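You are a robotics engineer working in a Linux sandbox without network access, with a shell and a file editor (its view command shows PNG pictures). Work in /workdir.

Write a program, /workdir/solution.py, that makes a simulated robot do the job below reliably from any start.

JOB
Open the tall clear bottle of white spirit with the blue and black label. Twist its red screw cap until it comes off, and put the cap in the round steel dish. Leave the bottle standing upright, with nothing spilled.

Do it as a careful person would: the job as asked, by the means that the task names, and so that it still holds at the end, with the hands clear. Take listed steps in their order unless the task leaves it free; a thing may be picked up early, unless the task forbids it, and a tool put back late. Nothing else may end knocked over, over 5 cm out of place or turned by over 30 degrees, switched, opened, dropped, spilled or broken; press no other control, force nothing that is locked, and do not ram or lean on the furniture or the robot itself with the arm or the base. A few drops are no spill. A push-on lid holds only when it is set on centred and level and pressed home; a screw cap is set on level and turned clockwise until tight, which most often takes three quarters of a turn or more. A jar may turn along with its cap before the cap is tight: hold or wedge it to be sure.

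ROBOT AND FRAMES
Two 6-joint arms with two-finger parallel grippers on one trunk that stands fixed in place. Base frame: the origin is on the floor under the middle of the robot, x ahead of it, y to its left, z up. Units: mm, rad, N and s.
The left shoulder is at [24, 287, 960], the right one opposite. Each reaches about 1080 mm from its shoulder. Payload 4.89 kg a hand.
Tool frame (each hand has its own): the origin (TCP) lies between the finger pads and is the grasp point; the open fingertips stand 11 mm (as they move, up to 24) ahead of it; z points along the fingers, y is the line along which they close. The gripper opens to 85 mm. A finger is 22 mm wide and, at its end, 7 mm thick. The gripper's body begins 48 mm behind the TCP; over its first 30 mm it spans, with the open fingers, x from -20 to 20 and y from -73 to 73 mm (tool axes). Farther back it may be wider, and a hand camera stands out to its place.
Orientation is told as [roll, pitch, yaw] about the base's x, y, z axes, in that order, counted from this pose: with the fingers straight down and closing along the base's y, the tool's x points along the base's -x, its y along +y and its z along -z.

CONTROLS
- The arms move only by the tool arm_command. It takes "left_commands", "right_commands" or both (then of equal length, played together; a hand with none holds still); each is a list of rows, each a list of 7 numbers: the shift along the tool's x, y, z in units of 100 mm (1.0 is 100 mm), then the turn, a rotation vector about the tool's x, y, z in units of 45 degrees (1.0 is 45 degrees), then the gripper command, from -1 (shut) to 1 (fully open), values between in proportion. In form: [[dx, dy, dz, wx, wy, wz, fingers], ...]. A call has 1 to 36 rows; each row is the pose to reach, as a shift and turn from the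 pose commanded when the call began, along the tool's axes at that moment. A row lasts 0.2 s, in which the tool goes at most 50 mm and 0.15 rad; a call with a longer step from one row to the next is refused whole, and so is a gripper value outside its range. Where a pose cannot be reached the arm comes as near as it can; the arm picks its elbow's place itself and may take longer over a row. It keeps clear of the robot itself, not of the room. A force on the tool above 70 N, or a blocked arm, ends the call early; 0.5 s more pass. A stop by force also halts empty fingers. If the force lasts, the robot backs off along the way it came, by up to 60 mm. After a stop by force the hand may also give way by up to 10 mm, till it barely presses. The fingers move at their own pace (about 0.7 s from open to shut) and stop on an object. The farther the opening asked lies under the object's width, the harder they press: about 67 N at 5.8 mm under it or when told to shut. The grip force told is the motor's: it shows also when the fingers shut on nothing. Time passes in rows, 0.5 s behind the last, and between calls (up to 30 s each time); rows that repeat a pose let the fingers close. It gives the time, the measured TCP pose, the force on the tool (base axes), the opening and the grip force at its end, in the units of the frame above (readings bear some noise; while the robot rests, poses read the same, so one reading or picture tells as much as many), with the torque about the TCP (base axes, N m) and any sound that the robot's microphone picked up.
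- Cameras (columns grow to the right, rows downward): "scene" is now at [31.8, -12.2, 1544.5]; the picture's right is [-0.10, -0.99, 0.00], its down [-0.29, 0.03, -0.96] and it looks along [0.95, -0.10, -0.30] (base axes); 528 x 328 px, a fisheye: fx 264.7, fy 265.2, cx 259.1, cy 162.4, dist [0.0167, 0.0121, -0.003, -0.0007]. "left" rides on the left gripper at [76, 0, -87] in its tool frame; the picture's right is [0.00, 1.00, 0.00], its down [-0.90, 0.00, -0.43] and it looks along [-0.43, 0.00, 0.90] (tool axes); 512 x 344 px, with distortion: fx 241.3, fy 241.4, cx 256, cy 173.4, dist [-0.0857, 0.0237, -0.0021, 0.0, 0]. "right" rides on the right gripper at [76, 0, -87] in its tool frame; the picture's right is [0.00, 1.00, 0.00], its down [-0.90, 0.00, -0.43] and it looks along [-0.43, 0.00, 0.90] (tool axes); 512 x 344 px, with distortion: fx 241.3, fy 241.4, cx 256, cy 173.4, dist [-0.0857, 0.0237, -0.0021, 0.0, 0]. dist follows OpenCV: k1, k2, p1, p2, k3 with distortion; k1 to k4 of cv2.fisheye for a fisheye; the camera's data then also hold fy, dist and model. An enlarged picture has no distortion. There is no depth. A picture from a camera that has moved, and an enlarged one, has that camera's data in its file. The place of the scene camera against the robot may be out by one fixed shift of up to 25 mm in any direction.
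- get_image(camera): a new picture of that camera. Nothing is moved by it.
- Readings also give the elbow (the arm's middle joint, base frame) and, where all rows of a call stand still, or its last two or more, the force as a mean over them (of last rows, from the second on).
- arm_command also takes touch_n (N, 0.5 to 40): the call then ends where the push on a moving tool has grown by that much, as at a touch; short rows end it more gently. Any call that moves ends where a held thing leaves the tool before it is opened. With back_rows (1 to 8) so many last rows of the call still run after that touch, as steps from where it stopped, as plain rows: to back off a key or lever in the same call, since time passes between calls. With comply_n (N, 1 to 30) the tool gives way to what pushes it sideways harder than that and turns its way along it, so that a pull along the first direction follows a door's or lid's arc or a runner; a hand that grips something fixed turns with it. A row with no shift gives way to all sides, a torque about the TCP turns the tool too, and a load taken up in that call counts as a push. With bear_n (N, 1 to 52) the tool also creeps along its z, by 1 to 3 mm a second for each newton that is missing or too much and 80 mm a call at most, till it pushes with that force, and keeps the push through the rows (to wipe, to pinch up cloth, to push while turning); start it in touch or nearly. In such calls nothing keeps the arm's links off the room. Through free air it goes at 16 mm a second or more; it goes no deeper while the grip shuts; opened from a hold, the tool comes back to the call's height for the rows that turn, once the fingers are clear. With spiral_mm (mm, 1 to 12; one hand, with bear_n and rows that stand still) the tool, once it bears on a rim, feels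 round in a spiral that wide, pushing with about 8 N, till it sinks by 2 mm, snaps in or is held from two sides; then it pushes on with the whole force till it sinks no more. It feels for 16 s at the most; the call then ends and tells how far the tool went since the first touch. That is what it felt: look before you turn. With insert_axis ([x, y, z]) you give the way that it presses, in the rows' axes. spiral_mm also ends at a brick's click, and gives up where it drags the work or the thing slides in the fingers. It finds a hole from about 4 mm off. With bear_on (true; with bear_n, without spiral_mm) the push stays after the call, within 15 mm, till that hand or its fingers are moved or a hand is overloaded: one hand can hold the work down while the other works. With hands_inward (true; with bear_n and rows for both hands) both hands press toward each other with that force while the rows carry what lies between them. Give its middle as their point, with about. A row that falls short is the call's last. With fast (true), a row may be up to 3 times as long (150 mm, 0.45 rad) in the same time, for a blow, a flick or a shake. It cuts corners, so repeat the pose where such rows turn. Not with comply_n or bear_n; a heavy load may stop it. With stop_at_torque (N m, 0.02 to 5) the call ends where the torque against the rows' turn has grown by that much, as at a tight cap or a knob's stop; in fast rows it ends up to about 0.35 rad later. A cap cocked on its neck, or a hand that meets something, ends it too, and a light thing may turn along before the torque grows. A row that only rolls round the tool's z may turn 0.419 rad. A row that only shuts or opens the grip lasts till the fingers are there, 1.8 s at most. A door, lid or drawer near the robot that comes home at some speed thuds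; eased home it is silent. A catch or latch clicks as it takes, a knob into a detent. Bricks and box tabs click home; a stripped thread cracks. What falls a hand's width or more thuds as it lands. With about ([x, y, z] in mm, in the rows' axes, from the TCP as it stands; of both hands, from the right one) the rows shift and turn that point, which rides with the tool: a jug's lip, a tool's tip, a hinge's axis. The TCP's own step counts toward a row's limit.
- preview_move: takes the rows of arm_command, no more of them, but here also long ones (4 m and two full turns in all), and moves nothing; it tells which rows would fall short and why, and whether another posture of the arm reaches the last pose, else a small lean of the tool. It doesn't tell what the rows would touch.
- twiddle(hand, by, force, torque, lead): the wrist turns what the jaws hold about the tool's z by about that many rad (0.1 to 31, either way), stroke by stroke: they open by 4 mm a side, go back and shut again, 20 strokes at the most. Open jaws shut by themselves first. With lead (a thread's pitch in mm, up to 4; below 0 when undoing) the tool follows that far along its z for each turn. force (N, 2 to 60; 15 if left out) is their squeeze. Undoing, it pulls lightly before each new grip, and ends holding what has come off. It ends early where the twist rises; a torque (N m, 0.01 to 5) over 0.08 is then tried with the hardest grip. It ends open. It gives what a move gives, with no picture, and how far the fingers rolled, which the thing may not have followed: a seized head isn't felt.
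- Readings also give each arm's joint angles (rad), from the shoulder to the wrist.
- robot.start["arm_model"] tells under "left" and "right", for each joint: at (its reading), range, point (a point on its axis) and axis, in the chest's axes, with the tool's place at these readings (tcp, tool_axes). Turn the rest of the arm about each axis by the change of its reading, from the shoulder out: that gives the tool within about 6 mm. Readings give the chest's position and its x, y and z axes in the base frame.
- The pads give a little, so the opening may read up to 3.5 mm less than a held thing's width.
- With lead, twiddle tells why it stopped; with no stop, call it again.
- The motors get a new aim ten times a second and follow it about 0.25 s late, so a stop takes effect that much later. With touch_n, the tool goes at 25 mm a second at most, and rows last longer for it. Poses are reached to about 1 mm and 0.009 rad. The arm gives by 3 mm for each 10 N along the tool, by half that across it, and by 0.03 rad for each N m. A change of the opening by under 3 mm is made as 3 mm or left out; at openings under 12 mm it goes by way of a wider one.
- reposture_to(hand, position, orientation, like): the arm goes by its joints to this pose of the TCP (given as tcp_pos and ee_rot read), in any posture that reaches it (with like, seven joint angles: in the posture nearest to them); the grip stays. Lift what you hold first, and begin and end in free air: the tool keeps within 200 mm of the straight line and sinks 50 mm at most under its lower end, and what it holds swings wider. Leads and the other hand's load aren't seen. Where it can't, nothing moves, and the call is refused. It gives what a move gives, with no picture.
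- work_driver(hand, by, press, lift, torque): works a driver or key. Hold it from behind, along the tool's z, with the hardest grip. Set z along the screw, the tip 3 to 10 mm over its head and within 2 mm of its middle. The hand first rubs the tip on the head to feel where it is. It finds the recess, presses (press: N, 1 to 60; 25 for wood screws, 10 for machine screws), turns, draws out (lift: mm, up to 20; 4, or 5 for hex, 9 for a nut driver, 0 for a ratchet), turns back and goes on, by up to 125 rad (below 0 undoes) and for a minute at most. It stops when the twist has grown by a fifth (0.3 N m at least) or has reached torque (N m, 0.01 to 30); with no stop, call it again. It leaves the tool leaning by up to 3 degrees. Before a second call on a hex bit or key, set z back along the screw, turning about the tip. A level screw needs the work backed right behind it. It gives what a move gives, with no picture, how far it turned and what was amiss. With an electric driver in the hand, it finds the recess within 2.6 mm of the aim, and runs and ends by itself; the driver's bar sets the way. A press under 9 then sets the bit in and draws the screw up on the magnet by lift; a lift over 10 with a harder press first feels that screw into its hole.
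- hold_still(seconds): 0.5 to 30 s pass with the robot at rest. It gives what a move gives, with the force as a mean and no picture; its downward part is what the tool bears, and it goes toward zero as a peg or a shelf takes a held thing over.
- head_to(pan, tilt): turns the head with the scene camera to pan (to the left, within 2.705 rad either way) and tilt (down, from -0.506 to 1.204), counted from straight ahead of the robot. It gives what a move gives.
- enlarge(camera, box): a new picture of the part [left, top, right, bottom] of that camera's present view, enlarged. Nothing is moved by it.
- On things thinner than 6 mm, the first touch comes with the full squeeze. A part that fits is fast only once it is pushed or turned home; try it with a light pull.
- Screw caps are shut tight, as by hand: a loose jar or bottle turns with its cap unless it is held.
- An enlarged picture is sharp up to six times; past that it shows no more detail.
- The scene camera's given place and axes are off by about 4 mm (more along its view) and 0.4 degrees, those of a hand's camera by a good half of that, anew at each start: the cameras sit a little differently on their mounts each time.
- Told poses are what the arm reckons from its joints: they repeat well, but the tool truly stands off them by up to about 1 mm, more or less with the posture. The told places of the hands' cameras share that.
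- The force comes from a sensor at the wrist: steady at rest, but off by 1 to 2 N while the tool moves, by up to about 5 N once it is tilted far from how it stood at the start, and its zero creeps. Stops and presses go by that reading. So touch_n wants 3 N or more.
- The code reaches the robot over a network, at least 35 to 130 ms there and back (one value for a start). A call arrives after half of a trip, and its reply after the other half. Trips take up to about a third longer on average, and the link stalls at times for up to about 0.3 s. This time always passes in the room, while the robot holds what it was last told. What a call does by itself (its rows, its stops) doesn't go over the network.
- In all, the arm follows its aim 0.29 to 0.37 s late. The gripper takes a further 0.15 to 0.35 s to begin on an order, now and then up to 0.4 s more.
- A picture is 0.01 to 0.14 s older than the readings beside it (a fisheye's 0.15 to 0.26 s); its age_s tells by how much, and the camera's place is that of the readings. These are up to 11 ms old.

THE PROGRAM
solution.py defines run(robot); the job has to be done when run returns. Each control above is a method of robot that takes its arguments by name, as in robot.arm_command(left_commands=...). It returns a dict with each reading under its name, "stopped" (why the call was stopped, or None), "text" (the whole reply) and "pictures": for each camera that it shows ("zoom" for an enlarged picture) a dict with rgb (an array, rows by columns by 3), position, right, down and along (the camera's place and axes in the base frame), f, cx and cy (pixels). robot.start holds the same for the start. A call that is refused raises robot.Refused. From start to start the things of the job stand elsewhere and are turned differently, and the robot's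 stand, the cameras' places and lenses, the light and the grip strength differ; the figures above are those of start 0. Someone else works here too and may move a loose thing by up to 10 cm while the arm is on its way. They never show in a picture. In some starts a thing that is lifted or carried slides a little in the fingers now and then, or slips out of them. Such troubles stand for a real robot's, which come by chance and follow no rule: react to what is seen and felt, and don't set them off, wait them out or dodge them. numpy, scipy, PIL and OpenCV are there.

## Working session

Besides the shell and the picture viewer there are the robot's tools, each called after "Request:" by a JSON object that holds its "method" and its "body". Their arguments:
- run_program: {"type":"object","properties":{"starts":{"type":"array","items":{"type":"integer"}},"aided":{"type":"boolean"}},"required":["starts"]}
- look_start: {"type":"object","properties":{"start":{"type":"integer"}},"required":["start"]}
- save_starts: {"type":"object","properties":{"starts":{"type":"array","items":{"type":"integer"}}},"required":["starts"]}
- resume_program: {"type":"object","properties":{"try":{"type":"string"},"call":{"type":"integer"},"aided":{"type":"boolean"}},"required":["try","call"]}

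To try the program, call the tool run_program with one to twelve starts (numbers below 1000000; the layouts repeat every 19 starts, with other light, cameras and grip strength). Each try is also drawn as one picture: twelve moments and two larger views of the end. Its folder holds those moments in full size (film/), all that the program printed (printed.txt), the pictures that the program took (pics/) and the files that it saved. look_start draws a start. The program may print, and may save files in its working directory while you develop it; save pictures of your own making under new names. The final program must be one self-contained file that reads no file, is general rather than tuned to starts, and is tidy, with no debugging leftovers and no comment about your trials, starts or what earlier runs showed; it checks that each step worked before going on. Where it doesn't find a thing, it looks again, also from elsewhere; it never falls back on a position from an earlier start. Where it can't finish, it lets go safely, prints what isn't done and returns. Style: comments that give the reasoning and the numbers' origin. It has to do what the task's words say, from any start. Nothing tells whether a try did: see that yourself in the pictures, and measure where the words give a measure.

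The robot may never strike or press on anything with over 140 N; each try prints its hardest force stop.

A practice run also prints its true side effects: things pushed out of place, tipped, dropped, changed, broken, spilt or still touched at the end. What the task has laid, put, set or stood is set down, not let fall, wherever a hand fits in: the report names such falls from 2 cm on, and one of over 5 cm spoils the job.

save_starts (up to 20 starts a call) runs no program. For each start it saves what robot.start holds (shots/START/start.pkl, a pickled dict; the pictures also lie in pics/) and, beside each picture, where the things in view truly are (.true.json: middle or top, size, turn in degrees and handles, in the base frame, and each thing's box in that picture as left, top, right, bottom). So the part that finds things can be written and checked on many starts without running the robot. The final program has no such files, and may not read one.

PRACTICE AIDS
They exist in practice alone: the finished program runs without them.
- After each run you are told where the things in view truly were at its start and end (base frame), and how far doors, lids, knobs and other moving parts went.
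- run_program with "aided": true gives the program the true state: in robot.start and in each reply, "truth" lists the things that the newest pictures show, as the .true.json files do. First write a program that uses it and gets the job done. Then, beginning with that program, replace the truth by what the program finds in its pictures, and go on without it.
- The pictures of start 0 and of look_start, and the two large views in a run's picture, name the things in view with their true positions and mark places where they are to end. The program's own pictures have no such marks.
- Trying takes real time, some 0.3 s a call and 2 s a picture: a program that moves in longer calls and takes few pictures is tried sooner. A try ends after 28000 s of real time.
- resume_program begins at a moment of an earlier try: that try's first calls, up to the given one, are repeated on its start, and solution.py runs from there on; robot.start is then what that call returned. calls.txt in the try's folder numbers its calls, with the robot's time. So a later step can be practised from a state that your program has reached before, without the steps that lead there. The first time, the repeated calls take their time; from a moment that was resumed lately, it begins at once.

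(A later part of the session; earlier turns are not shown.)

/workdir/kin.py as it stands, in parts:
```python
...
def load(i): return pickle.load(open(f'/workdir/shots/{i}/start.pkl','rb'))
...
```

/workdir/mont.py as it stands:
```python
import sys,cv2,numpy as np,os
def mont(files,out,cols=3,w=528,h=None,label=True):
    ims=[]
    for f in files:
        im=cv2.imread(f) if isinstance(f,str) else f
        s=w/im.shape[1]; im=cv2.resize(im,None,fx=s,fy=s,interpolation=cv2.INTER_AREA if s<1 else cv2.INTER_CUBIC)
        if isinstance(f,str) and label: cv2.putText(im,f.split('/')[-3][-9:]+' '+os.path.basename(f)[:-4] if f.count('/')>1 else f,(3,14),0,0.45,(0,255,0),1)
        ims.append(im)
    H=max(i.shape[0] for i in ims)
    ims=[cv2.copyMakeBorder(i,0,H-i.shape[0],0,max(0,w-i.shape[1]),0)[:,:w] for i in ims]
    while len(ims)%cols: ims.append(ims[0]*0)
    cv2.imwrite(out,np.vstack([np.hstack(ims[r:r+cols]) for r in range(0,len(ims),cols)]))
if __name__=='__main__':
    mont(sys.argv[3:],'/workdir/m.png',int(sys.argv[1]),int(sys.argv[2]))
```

```bash
cd /workdir && sed -n 1000,1300p solution.py
```

```text
                        return
                    self.grip(hand, FULLY_OPEN)
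                self.go(hand, self.top + OVER_TOP * UP, rot, step=10)
        raise GiveUp("got no hold of the cap")

    def break_seal(self, hand):
        """The seal gives within 0.5 rad. If the torque (0.05 N m on a loose cap) is still there
        after that, the bottle turns in the holder, which then needs its firmest safe grip."""
        holder = OTHER[hand]
        for opening in (HOLD_OPENING, HOLD_OPENING - 3):
            if opening != self.opening[holder]:
                self.grip(holder, opening)
            self.roll_to(hand, self.roll(hand) - 0.8, step=0.08)
            if abs(self.now[hand + "_moment"][2]) < 0.3:
                break
        else:
            raise GiveUp("the cap doesn't come loose")
        if opening != HOLD_OPENING:
            self.grip(holder, HOLD_OPENING)

    def lift_cap(self, hand):
        """Rise clear of the neck. False if the thread still holds the cap; that is then run
        in a little, since it jams when turned back from the thread's very start."""
        pos, rot = self.pose(hand)
        rose = self.move(hand, at_height(pos, self.top[2] + OVER_TOP), rot, step=4, touch_n=8)
        if rose or not self.holds_cap(hand):
            return True
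        self.move(hand, pos, rot, step=4, touch_n=8)
        self.twist(hand, 0.8, torque=0.3)
        return False

    def twist(self, hand, by, torque):
        """30 N of squeeze turn a loosened cap with plenty to spare."""
        lead = float(np.sign(by) * THREAD_PITCH)
        self.now = self.robot.twiddle(hand=hand, by=by, force=30.0, torque=torque, lead=lead)

    def unscrew(self, hand):
        """Twist the cap till it lifts off. The thread is about one turn long."""
        for _ in range(3):
            self.twist(hand, -9.0, torque=1.5)
            if not self.holds_cap(hand):
                self.grip(hand, 0.0)
            if self.lift_cap(hand):
                return
        raise GiveUp("the cap doesn't come off")

    def open_bottle(self, hand):
        """Get the cap off. If it slips out and stays on the neck, it is taken again, and
        twisted only if it doesn't simply lift off."""
        self.take_cap(hand)
        self.break_seal(hand)
        self.unscrew(hand)
        for _ in range(4):
            if self.holds_cap(hand) or not self.cap_on_neck(hand):
                self.shape = OPEN_SHAPE
                return
            self.take_cap(hand)
            if not self.lift_cap(hand):
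                self.unscrew(hand)
        raise GiveUp("the cap stays on the neck")

    def cap_on_neck(self, hand):
        self.grip(hand, FULLY_OPEN)
        self.go(hand, self.top + OVER_TOP * UP)
        caps = loose_caps(self.look(hand, self.top, 60), self.top[2] - CAP_HEIGHT + 5)
        return any(apart(cap, self.top) < MOVED for cap in caps)

    def obstacles(self):
        balls = [bottle_balls(self.top)]
        if self.at_bottle:
            balls.append(self.arm[self.at_bottle].balls(*self.pose(self.at_bottle)))
        return np.concatenate(balls)

    def best_pose(self, hand, place, play=0.0):
        """The roomiest bench pose at place, or within play of it, and its room (None, and no
        room, if it is out of reach). Close to the dish's wall, the fingers close along it."""
        outward = at_height(place - self.rim, 0.0)
        to_wall = abs(np.linalg.norm(outward) - DISH_RADIUS)
        best = np.inf, None, -np.inf
        for aside in (np.zeros(3), *(play * CIRCLE[::8] if play else ())):
            for pose in self.bench_poses(hand, place + aside):
                lean, roll, _, rot = pose
                room = self.room_for(hand, pose, self.obstacles())
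                cost = (lack(room, 30) + 0.3 * aside.any() + 3 * lean
                        + 0.02 * abs(roll - self.roll(hand))
                        + 0.05 * abs(rot[:, 1] @ outward) * (to_wall < 60))
                best = min(best, (cost, pose, room), key=lambda option: option[0])
        return best[1:]

    def pose_with_room(self, hand, place, play=0.0):
        """A bench pose at place that nothing is in the way of. To make room, first the holder
        leaves, and then the bottle is stood aside."""
        pose, room = self.best_pose(hand, place, play)
        if pose and room < 10:
            self.leave_bottle()
            pose, room = self.best_pose(hand, place, play)
        if pose and room < 10 and self.bench_poses(hand, place):
            movers = HANDS
            if self.holds_cap(hand):
                movers = [OTHER[hand]]
                pos, rot = self.pose(hand)
                self.move(hand, self.arm[hand].within_reach(at_height(pos, self.top[2] + 160), rot))
            self.move_bottle(self.spot_aside(hand, place, movers), movers)
            pose, room = self.best_pose(hand, place, play)
        return pose if room > 0 else None

    def rise(self, hand):
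        """Up from the bench, to a height that clears the bottle."""
        pos, rot = self.pose(hand)
        if pos[2] < self.top[2] + OVER_TOP - 10:
            self.move(hand, self.high_over(hand, pos, rot), rot)

    def travel(self, hand, pose):
        """Go over a bench pose, at a height that clears the bottle."""
        _, roll, pos, rot = pose
        self.rise(hand)
        self.roll_to(hand, roll)
        self.move(hand, self.high_over(hand, pos, rot), rot)

    def withdraw(self, hand):
        self.rise(hand)
        self.park(hand)
        self.grip(hand, FULLY_OPEN)

    def put_cap(self, hand):
        """Set the held cap down in the dish, and see it there. False if it is lost."""
        self.see_dish("scene")
        for _ in range(6):
            planned = self.rim
            pose = self.pose_with_room(hand, planned, play=20)  # the flat floor is that much wider
            if pose is not None:
                self.travel(hand, pose)
            if not self.see_dish(hand):
                self.leave_bottle()
                if not (self.see_dish(hand) or self.see_dish("scene") or self.find_dish("scene")):
                    raise GiveUp("the dish isn't seen any more")
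            if not self.holds_cap(hand):
                return False
            if apart(self.rim, planned) > MOVED:
                continue
            if pose is None:
                raise GiveUp("the hand can't get to the dish")

            # A last look from 80 mm, where the cap is still well over the rim.
            pos, rot, planned = pose[2] + self.rim - planned, pose[3], self.rim
            self.move(hand, pos - 80 * rot[:, 2], rot)
            still_there = self.see_dish(hand) and apart(self.rim, planned) < MOVED
            if not self.holds_cap(hand):
                return False
            if still_there:
                return self.set_cap_down(hand, pos, rot) and self.cap_in_dish(hand)
            self.rise(hand)
        raise GiveUp("the dish doesn't stay in one place")

    def set_cap_down(self, hand, pos, rot):
        """Feel for the ground from above the rim's height on, and only then open. False if
        the cap got away before it touched."""
        self.move(hand, pos - 40 * rot[:, 2], rot, step=15)
        set_down = (self.holds_cap(hand)
                    and not self.move(hand, pos + 20 * rot[:, 2], rot, step=3, touch_n=4)
                    and self.holds_cap(hand))
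        self.grip(hand, LOOSE_ROUND_CAP)
        self.move(hand, pos - 80 * rot[:, 2], rot, step=20)
        return set_down

    def find_cap(self, camera, near):
        """The place of the loose cap close to near, or None."""
        found = [cap for cap in self.caps_in_view(camera, near, 110) if apart(cap, near) < 100]
        return min(found, key=lambda cap: apart(cap, near), default=None)

    def cap_in_dish(self, camera):
        cap = self.find_cap(camera, self.rim) if self.see_dish(camera) else None
        return cap is not None and apart(cap, self.rim) < DISH_RADIUS - 15

    def search_cap(self):
        """The place of a cap that got away, or None. If the scene camera doesn't show it, the
        hands look from above, into the dish and behind the bottle."""
        def nearest_new(caps):
            new = [cap for cap in caps if all(apart(cap, red) > 30 for red in self.other_reds)]
            return min(new, key=lambda cap: apart(cap, self.top), default=None)

        self.leave_bottle()
        self.see_dish("scene")
        found = nearest_new(self.scan_for_caps())
        for place in (self.rim, self.top):
            for hand in sorted(HANDS, key=lambda h: apart(place, self.arm[h].shoulder)):
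                if found is None:
                    yaw = self.arm[hand].bearing(place)
                    rot = tool_axes(yaw)
                    self.go(hand, self.high_over(hand, place - 60 * level(yaw), rot), rot)
                    found = nearest_new(self.caps_in_view(hand, place + 60 * level(yaw), 400))
                    self.park(hand)
        return found

    def pick_up_cap(self):
        """Pick up the loose cap, with a hand that reaches the dish too. Gives it, or None."""
        hands = [hand for hand in HANDS
                 if self.bench_poses(hand, self.loose_cap) and self.bench_poses(hand, self.rim)]
        if not hands:
            return None
        hand = min(hands, key=lambda h: apart(self.loose_cap, self.arm[h].shoulder))
        for _ in range(4):
            pose = self.pose_with_room(hand, self.loose_cap)
            if pose is None:
                break
            pos, rot, planned = *pose[2:], self.loose_cap
            self.grip(hand, LOOSE_ROUND_CAP)
            self.travel(hand, pose)
            self.move(hand, pos - 80 * rot[:, 2], rot)
            self.loose_cap = self.find_cap(hand, planned)
            if self.loose_cap is None:
                break
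            if apart(self.loose_cap, planned) < MOVED:
                pos = at_height(self.loose_cap, pos[2])
                self.move(hand, pos - 45 * rot[:, 2], rot, step=15)
                if not self.move(hand, pos, rot, step=3, touch_n=4):
                    # The fingers have met the ground, and grow longer as they shut.
                    self.move(hand, self.pose(hand)[0] - 4 * rot[:, 2], rot)
                self.grip(hand, 0.0)
                self.move(hand, pos - 80 * rot[:, 2], rot, step=15)
                if self.holds_cap(hand):
                    self.loose_cap = None
                    return hand
            self.rise(hand)
        self.withdraw(hand)
        return None

    def deliver_cap(self, hand):
        """Get the cap into the dish, picking it up again if it slips out. True once it is in."""
        for _ in range(5):
            if hand:
                placed = self.holds_cap(hand) and self.put_cap(hand)
                self.withdraw(hand)
                if placed:
                    return True
            self.loose_cap = self.search_cap()
            if self.loose_cap is None:
                return False
            hand = self.pick_up_cap()
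        return self.loose_cap is not None and apart(self.loose_cap, self.rim) < DISH_RADIUS - 15

    # ---- the whole job

    def do(self):
        for hand in HANDS:
            self.park(hand)
        self.search(self.find_bottle, "bottle")
        self.search(self.find_dish, "dish")
        self.survey()
        twister = OTHER[self.hold_for_opening()]
        self.open_bottle(twister)
        self.to_do.remove(NOT_OPEN)
        if self.deliver_cap(twister):
            self.to_do.remove(NOT_IN_DISH)
            self.loose_cap = None
        self.move_bottle(self.home)

    def let_go(self):
        """As far as that goes: set down what is held, put the bottle back, clear the hands."""
        for hand in HANDS:
            with suppress(Exception):
                if hand == self.at_bottle or self.top is None:
                    continue
                if self.shape is OPEN_SHAPE and self.holds_cap(hand):
                    self.lay_cap_aside(hand)
                self.grip(hand, FULLY_OPEN)
                self.withdraw(hand)
        with suppress(Exception):
            self.leave_bottle()
            if self.home is not None:
                self.refind_bottle()
                self.move_bottle(self.home)
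        with suppress(Exception):
            self.leave_bottle()

    def lay_cap_aside(self, hand):
        spots = CELLS[(self.crowding()[0] == 0) & (apart(CELLS, self.top) > 150)]
        for spot in sorted(spots, key=lambda spot: apart(spot, self.arm[hand].shoulder))[:50:5]:
            pose, room = self.best_pose(hand, at_height(spot, self.bench))
            if room > 10:
                self.travel(hand, pose)
                self.set_cap_down(hand, *pose[2:])
                return


def run(robot):
    job = Job(robot)
    try:
        job.do()
    except Exception as reason:  # whatever went wrong, nothing may stay in the hands
        job.let_go()
        job.to_do.append(str(reason))
    if job.home is not None and apart(job.top, job.home) > 50:
        job.to_do.append("the bottle isn't back in its place")
    if job.to_do:
        print(f"Not done: {'; '.join(job.to_do)}.")
    else:
        print("Done: the cap is in the dish, and the open bottle stands in its place.")
```

```bash
cd /workdir && cat > tmpm.py <<'E'
import sys,glob,cv2,json,numpy as np,os
from mont import mont
d=sys.argv[1]; lo,hi=int(sys.argv[2]),int(sys.argv[3])
fs=[f for f in sorted(glob.glob(f'runs/{d}/pics/*_zoom.png')) if lo<=int(os.path.basename(f)[:3])<=hi]
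ims=[]
for f in fs:
    im=cv2.imread(f); j=json.load(open(f[:-4]+'.json'))
    im=cv2.resize(im,(300,300))
    cv2.putText(im,os.path.basename(f)[:3],(5,25),0,0.8,(0,255,255),2); ims.append(im)
print(len(ims))
mont(ims,'m.png',8,190)
E
ls runs/039_start600014/pics/*_zoom.png | wc -l; ls runs/039_start600014/pics/*_zoom.png | tail -3; python3 tmpm.py 039_start600014 54 400; cat runs/039_start600014/pics/060_zoom.json; for d in runs/039_*; do echo $d $(wc -l < $d/calls.txt); done
```

```text
105
runs/039_start600014/pics/229_zoom.png
runs/039_start600014/pics/236_zoom.png
runs/039_start600014/pics/237_zoom.png
77
{"position": [813.2, 72.4, 932.3], "right": [0.4201, 0.9074, 0.0008], "down": [-0.0883, 0.0401, 0.9953], "along": [0.9031, -0.4182, 0.0969], "f": 506.6, "cx": 254.8, "cy": -1.4, "age_s": 0.028}runs/039_start600010 130
runs/039_start600011 94
runs/039_start600012 85
runs/039_start600013 126
runs/039_start600014 208
runs/039_start600015 130
runs/039_start600016 160
runs/039_start600017 94
runs/039_start600018 138
runs/039_start600019 132
```

View /workdir/m.png

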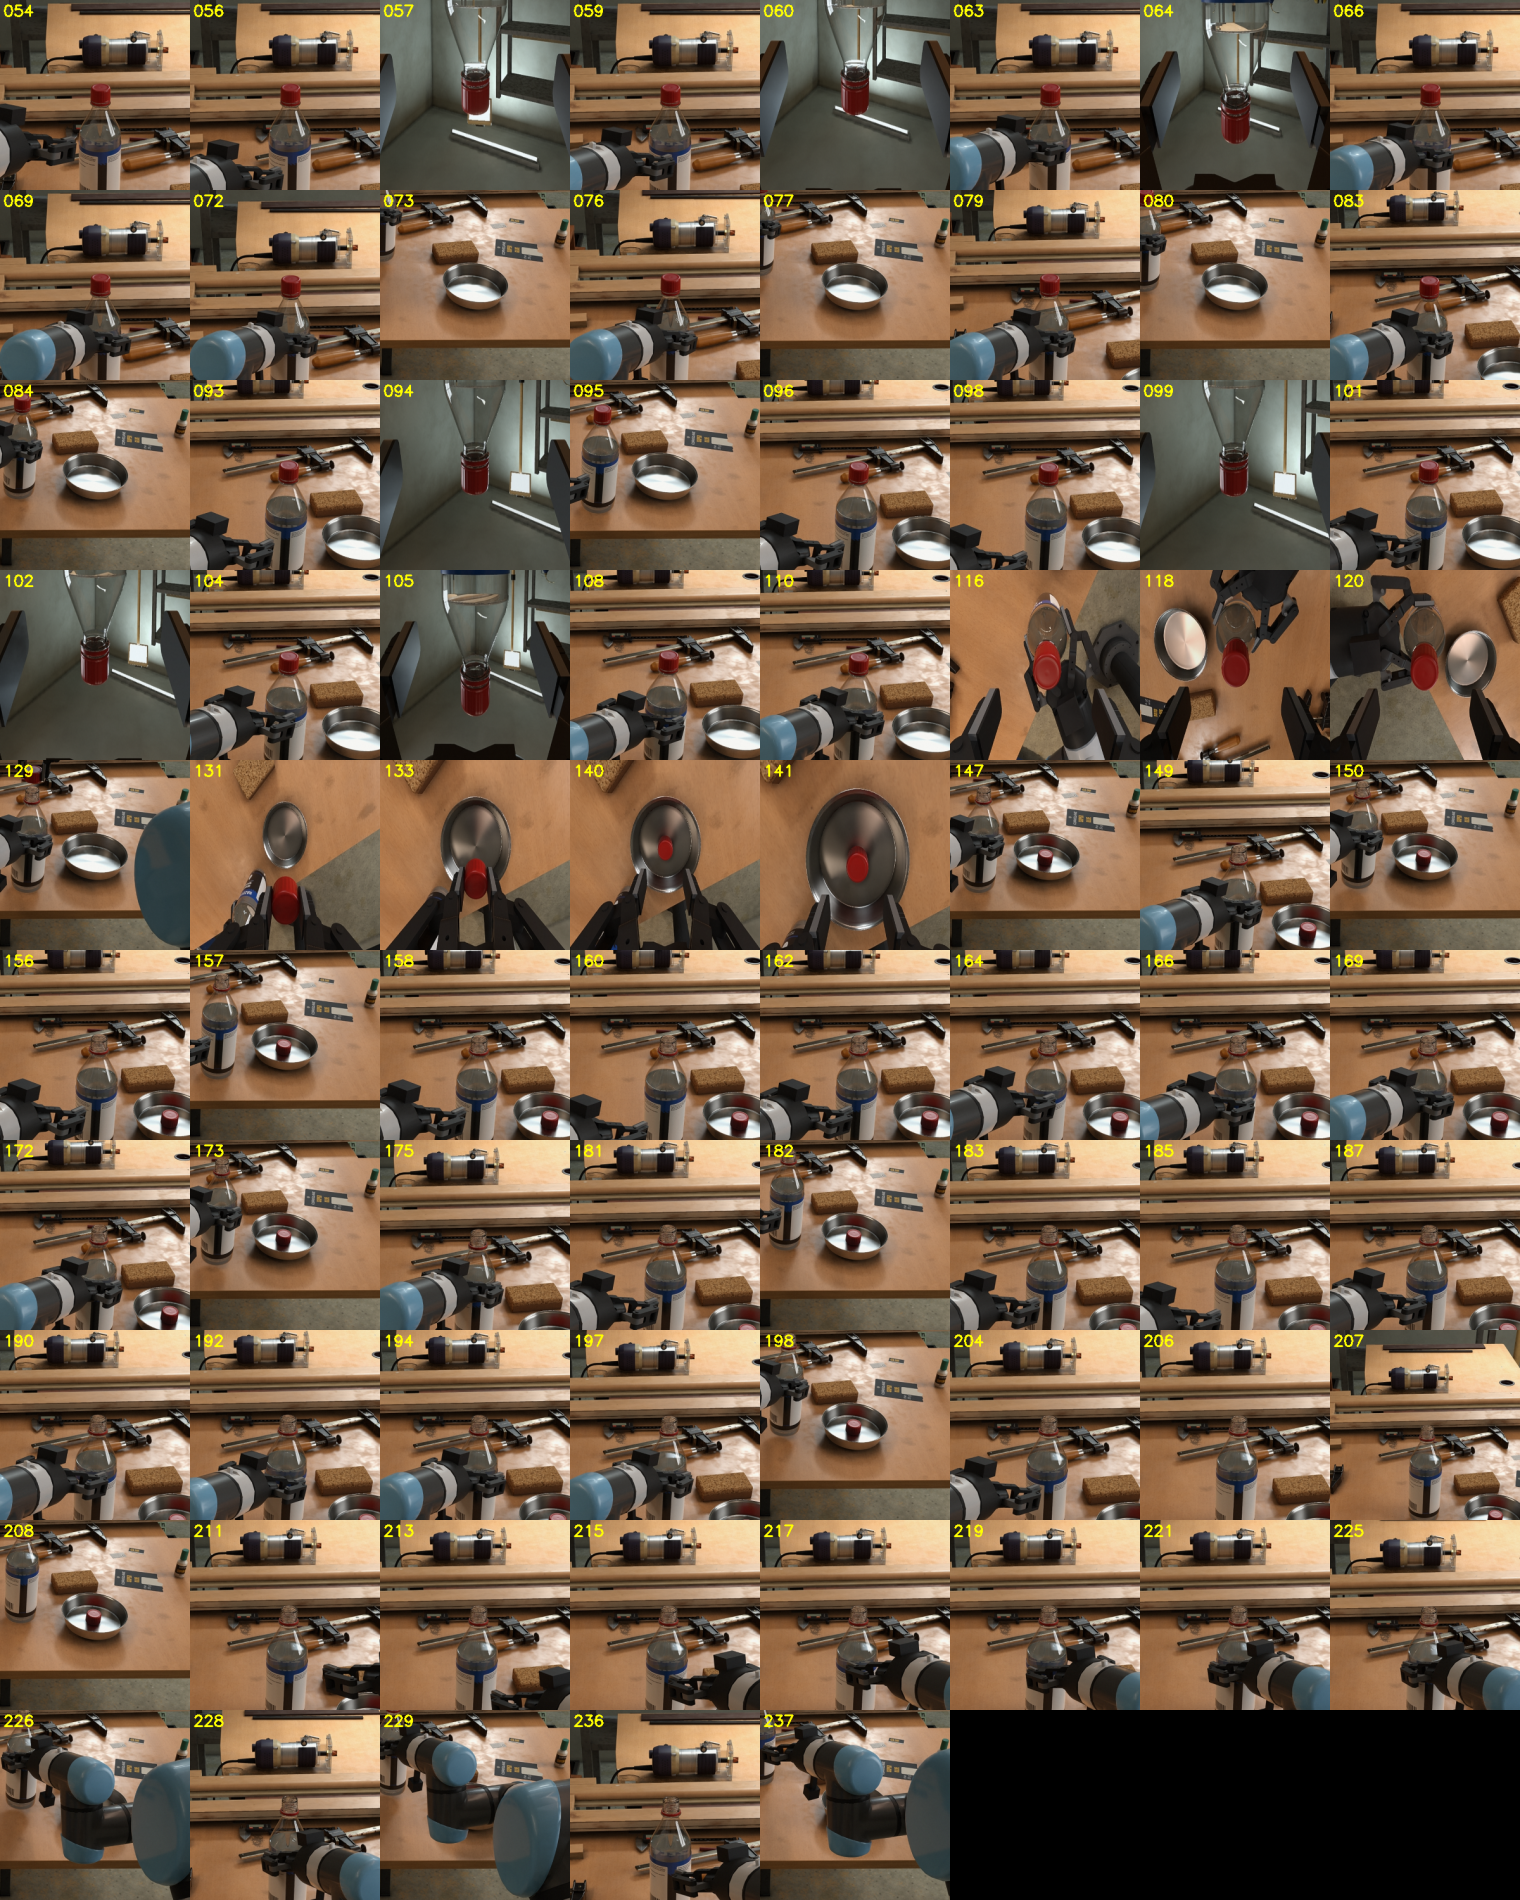

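```bash
cd /workdir && cp solution.py final_solution_backup.py && cat > solution.py <<'E'
def run(robot):
    s = robot.start
    for k in ("stopped", "left_tcp_pos", "left_force", "left_moment", "left_gripper_width", "left_finger_force"):
        print(k, s.get(k))
    print(s.get("text", "")[:400])
E
```

```text
(no output)
```

Request:
{"method": "resume_program", "body": {"try": "039_start600014", "call": 129}}

```text
start 600014: the program ran to its end; ended at 155 s after 0 calls; force stops 0; side effects: spirit was pushed out of place; spirit is still touched; picture: runs/040_start600014/film.png
truly, at the start (base frame, mm): white spirit bottle middle [1019.0, -23.0, 921.0], turned 96.0 degrees; steel parts dish middle [863.0, -239.0, 821.0], turned 61.0 degrees
truly, at the end (base frame, mm): white spirit bottle middle [812.0, -80.0, 922.0], turned 86.0 degrees; steel parts dish middle [863.0, -239.0, 821.0], turned 61.0 degrees; lid middle [864.0, -239.0, 825.0], turned -1.0 degrees; sanding block middle [1025.0, -220.0, 815.0], turned -82.0 degrees; bar clamp screw handle middle [1164.0, -129.0, 813.0], turned to 0.0 degrees (shut -432.0, open 4032.0); torn glue card middle [1056.0, -397.0, 800.0], turned -15.0 degrees; spare bar clamp jaw middle [1066.0, 247.0, 813.0], slid to 60.0 (shut 30.0, open 325.0); spare bar clamp clutch lever middle [1057.0, 263.0, 813.0], turned to -0.0 degrees (shut 0.0, open 14.0); bar clamp pad middle [1206.0, -236.0, 813.0], slid to 0.0 (shut -3.0, open 28.0); spare bar clamp middle [1053.0, 349.0, 813.0], turned -90.0 degrees
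truly, parts that move: spare bar clamp jaw slides from 30 (shut) to 325 (open) mm: 60 at the start, 60 to 60 on the way, 60 at the end; spare bar clamp clutch lever turns from 0 (shut) to 14 (open) degrees: -0 at the start, -0 to -0 on the way, -0 at the end; bar clamp screw handle turns from -432 (shut) to 4032 (open) degrees: 0 at the start, 0 to 0 on the way, 0 at the end; bar clamp pad slides from -3 (shut) to 28 (open) mm: 0 at the start, 0 to 0 on the way, 0 at the end; bar clamp clutch lever turns from 0 (shut) to 14 (open) degrees: -0 at the start, -0 to -0 on the way, -0 at the end; bar clamp jaw slides from 30 (shut) to 325 (open) mm: 122.5 at the start, 122.5 to 122.5 on the way, 122.5 at the end; spare bar clamp screw handle turns from -432 (shut) to 4032 (open) degrees: 0 at the start, 0 to 0 on the way, 0 at the end
stopped stopped in row 4 (left hand): the force on the tool changed by as much as was asked; the commanded pose now lies on the row's line, as far along as the tool got
left_tcp_pos [811.0, -79.4, 948.8]
left_force [1.5, -1.2, -0.4]
left_moment [0.11, -0.02, 0.1]
left_gripper_width 74.4
left_finger_force 4.4
time_s: 154.7
left_tcp_pos: [811.0, -79.4, 948.8]
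left_ee_rot: [0.016, -1.232, -0.599]
left_force: [1.5, -1.2, -0.4]
left_moment: [0.11, -0.02, 0.1]
left_gripper_width: 74.4
left_finger_force: 4.4
left_joint angles: [0.387, 0.948, 0.0, 1.395, 3.569, 1.388, -0.072]
left_elbow: [377.0, 283.0, 1207.8]
right_tcp_pos: [451.7, -464.0, 1220.6]
right_ee_rot: [0.002, 0.0, 0.005]
right_force: [0.5, 0.0, -0.
```

Request:
{"method": "resume_program", "body": {"try": "039_start600014", "call": 150}}

```text
start 600014: the program ran to its end; ended at 176 s after 0 calls; force stops 0; side effects: spirit was pushed out of place; spirit is still touched; picture: runs/041_start600014/film.png
truly, at the start (base frame, mm): white spirit bottle middle [1019.0, -23.0, 921.0], turned 96.0 degrees; steel parts dish middle [863.0, -239.0, 821.0], turned 61.0 degrees
truly, at the end (base frame, mm): white spirit bottle middle [816.0, -81.0, 922.0], turned 87.0 degrees; steel parts dish middle [863.0, -239.0, 821.0], turned 61.0 degrees; lid middle [864.0, -239.0, 825.0], turned -1.0 degrees; sanding block middle [1025.0, -220.0, 815.0], turned -82.0 degrees; bar clamp screw handle middle [1164.0, -129.0, 813.0], turned to 0.0 degrees (shut -432.0, open 4032.0); torn glue card middle [1056.0, -397.0, 800.0], turned -15.0 degrees; spare bar clamp jaw middle [1066.0, 247.0, 813.0], slid to 60.0 (shut 30.0, open 325.0); spare bar clamp middle [1053.0, 349.0, 813.0], turned -90.0 degrees; bar clamp clutch lever middle [1231.0, -179.0, 813.0], turned to -0.0 degrees (shut 0.0, open 14.0)
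truly, parts that move: bar clamp screw handle turns from -432 (shut) to 4032 (open) degrees: 0 at the start, 0 to 0 on the way, 0 at the end; spare bar clamp jaw slides from 30 (shut) to 325 (open) mm: 60 at the start, 60 to 60 on the way, 60 at the end; bar clamp clutch lever turns from 0 (shut) to 14 (open) degrees: -0 at the start, -0 to -0 on the way, -0 at the end
stopped stopped in row 3 (left hand): the force on the tool changed by as much as was asked; the commanded pose now lies on the row's line, as far along as the tool got
left_tcp_pos [816.1, -79.9, 946.4]
left_force [-0.5, -1.1, -4.5]
left_moment [0.14, 0.11, 0.13]
left_gripper_width 69.8
left_finger_force 34.0
time_s: 176.2
left_tcp_pos: [816.1, -79.9, 946.4]
left_ee_rot: [0.002, -1.22, -0.585]
left_force: [-0.5, -1.1, -4.5]
left_moment: [0.14, 0.11, 0.13]
left_gripper_width: 69.8
left_finger_force: 34.0
left_joint angles: [0.386, 0.953, 0.0, 1.377, 3.545, 1.386, -0.07]
left_elbow: [378.0, 283.0, 1205.8]
right_tcp_pos: [451.7, -463.9, 1220.6]
right_ee_rot: [0.002, 0.0, 0.005]
right_force: [0.0, 0.0, 0.0
```

Request:
{"method": "resume_program", "body": {"try": "039_start600014", "call": 173}}

```text
start 600014: the program ran to its end; ended at 199 s after 0 calls; force stops 0; side effects: spirit was pushed out of place; spirit is still touched; picture: runs/042_start600014/film.png
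truly, at the start (base frame, mm): white spirit bottle middle [1019.0, -23.0, 921.0], turned 96.0 degrees; steel parts dish middle [863.0, -239.0, 821.0], turned 61.0 degrees
truly, at the end (base frame, mm): white spirit bottle middle [848.0, -71.0, 922.0], turned 89.0 degrees; steel parts dish middle [863.0, -239.0, 821.0], turned 61.0 degrees; lid middle [864.0, -239.0, 825.0], turned -1.0 degrees; sanding block middle [1025.0, -220.0, 815.0], turned -82.0 degrees; bar clamp screw handle middle [1164.0, -129.0, 813.0], turned to 0.0 degrees (shut -432.0, open 4032.0); spare bar clamp jaw middle [1066.0, 247.0, 813.0], slid to 60.0 (shut 30.0, open 325.0); torn glue card middle [1056.0, -397.0, 800.0], turned -15.0 degrees; spare bar clamp middle [1053.0, 349.0, 813.0], turned -90.0 degrees; bar clamp clutch lever middle [1231.0, -179.0, 813.0], turned to -0.0 degrees (shut 0.0, open 14.0); bar clamp jaw middle [1246.0, -191.0, 813.0], slid to 122.5 (shut 30.0, open 325.0)
truly, parts that move: bar clamp screw handle turns from -432 (shut) to 4032 (open) degrees: 0 at the start, 0 to 0 on the way, 0 at the end; spare bar clamp jaw slides from 30 (shut) to 325 (open) mm: 60 at the start, 60 to 60 on the way, 60 at the end; bar clamp clutch lever turns from 0 (shut) to 14 (open) degrees: -0 at the start, -0 to -0 on the way, -0 at the end; bar clamp jaw slides from 30 (shut) to 325 (open) mm: 122.5 at the start, 122.5 to 122.5 on the way, 122.5 at the end
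stopped stopped in row 9 (left hand): the force on the tool changed by as much as was asked; the commanded pose now lies on the row's line, as far along as the tool got
left_tcp_pos [847.3, -70.2, 953.5]
left_force [1.3, -0.8, 4.0]
left_moment [0.13, 0.0, 0.1]
left_gripper_width 73.5
left_finger_force 3.2
time_s: 199.1
left_tcp_pos: [847.3, -70.2, 953.5]
left_ee_rot: [0.01, -1.229, -0.562]
left_force: [1.3, -0.8, 4.0]
left_moment: [0.13, 0.0, 0.1]
left_gripper_width: 73.5
left_finger_force: 3.2
left_joint angles: [0.365, 0.984, 0.0, 1.293, 3.499, 1.395, -0.066]
left_elbow: [388.0, 287.0, 1194.8]
right_tcp_pos: [451.5, -463.9, 1220.7]
right_ee_rot: [0.002, -0.002, 0.005]
right_force: [0.5, -0.6, -0.
```

```bash
cd /workdir && cp core.py solution.py && cmp solution.py runs/039_start600014/solution.py && echo "restored: identical to the file of the last ten tries"
```

```text
restored: identical to the file of the last ten tries
```

```bash
cd /workdir && rm -f tmpm.py final_solution_backup.py && cmp solution.py runs/039_start600019/solution.py && python3 -c "import solution; print(callable(solution.run))" && grep -nE "open\(|pickle|np\.load|imread|imwrite|truth" solution.py; wc -l solution.py; cat runs/039_*/printed.txt; echo
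```

```text
True
1297 solution.py
Done: the cap is in the dish, and the open bottle stands in its place.
Done: the cap is in the dish, and the open bottle stands in its place.
Done: the cap is in the dish, and the open bottle stands in its place.
Done: the cap is in the dish, and the open bottle stands in its place.
Done: the cap is in the dish, and the open bottle stands in its place.
Done: the cap is in the dish, and the open bottle stands in its place.
Done: the cap is in the dish, and the open bottle stands in its place.
Done: the cap is in the dish, and the open bottle stands in its place.
Done: the cap is in the dish, and the open bottle stands in its place.
Done: the cap is in the dish, and the open bottle stands in its place.
```

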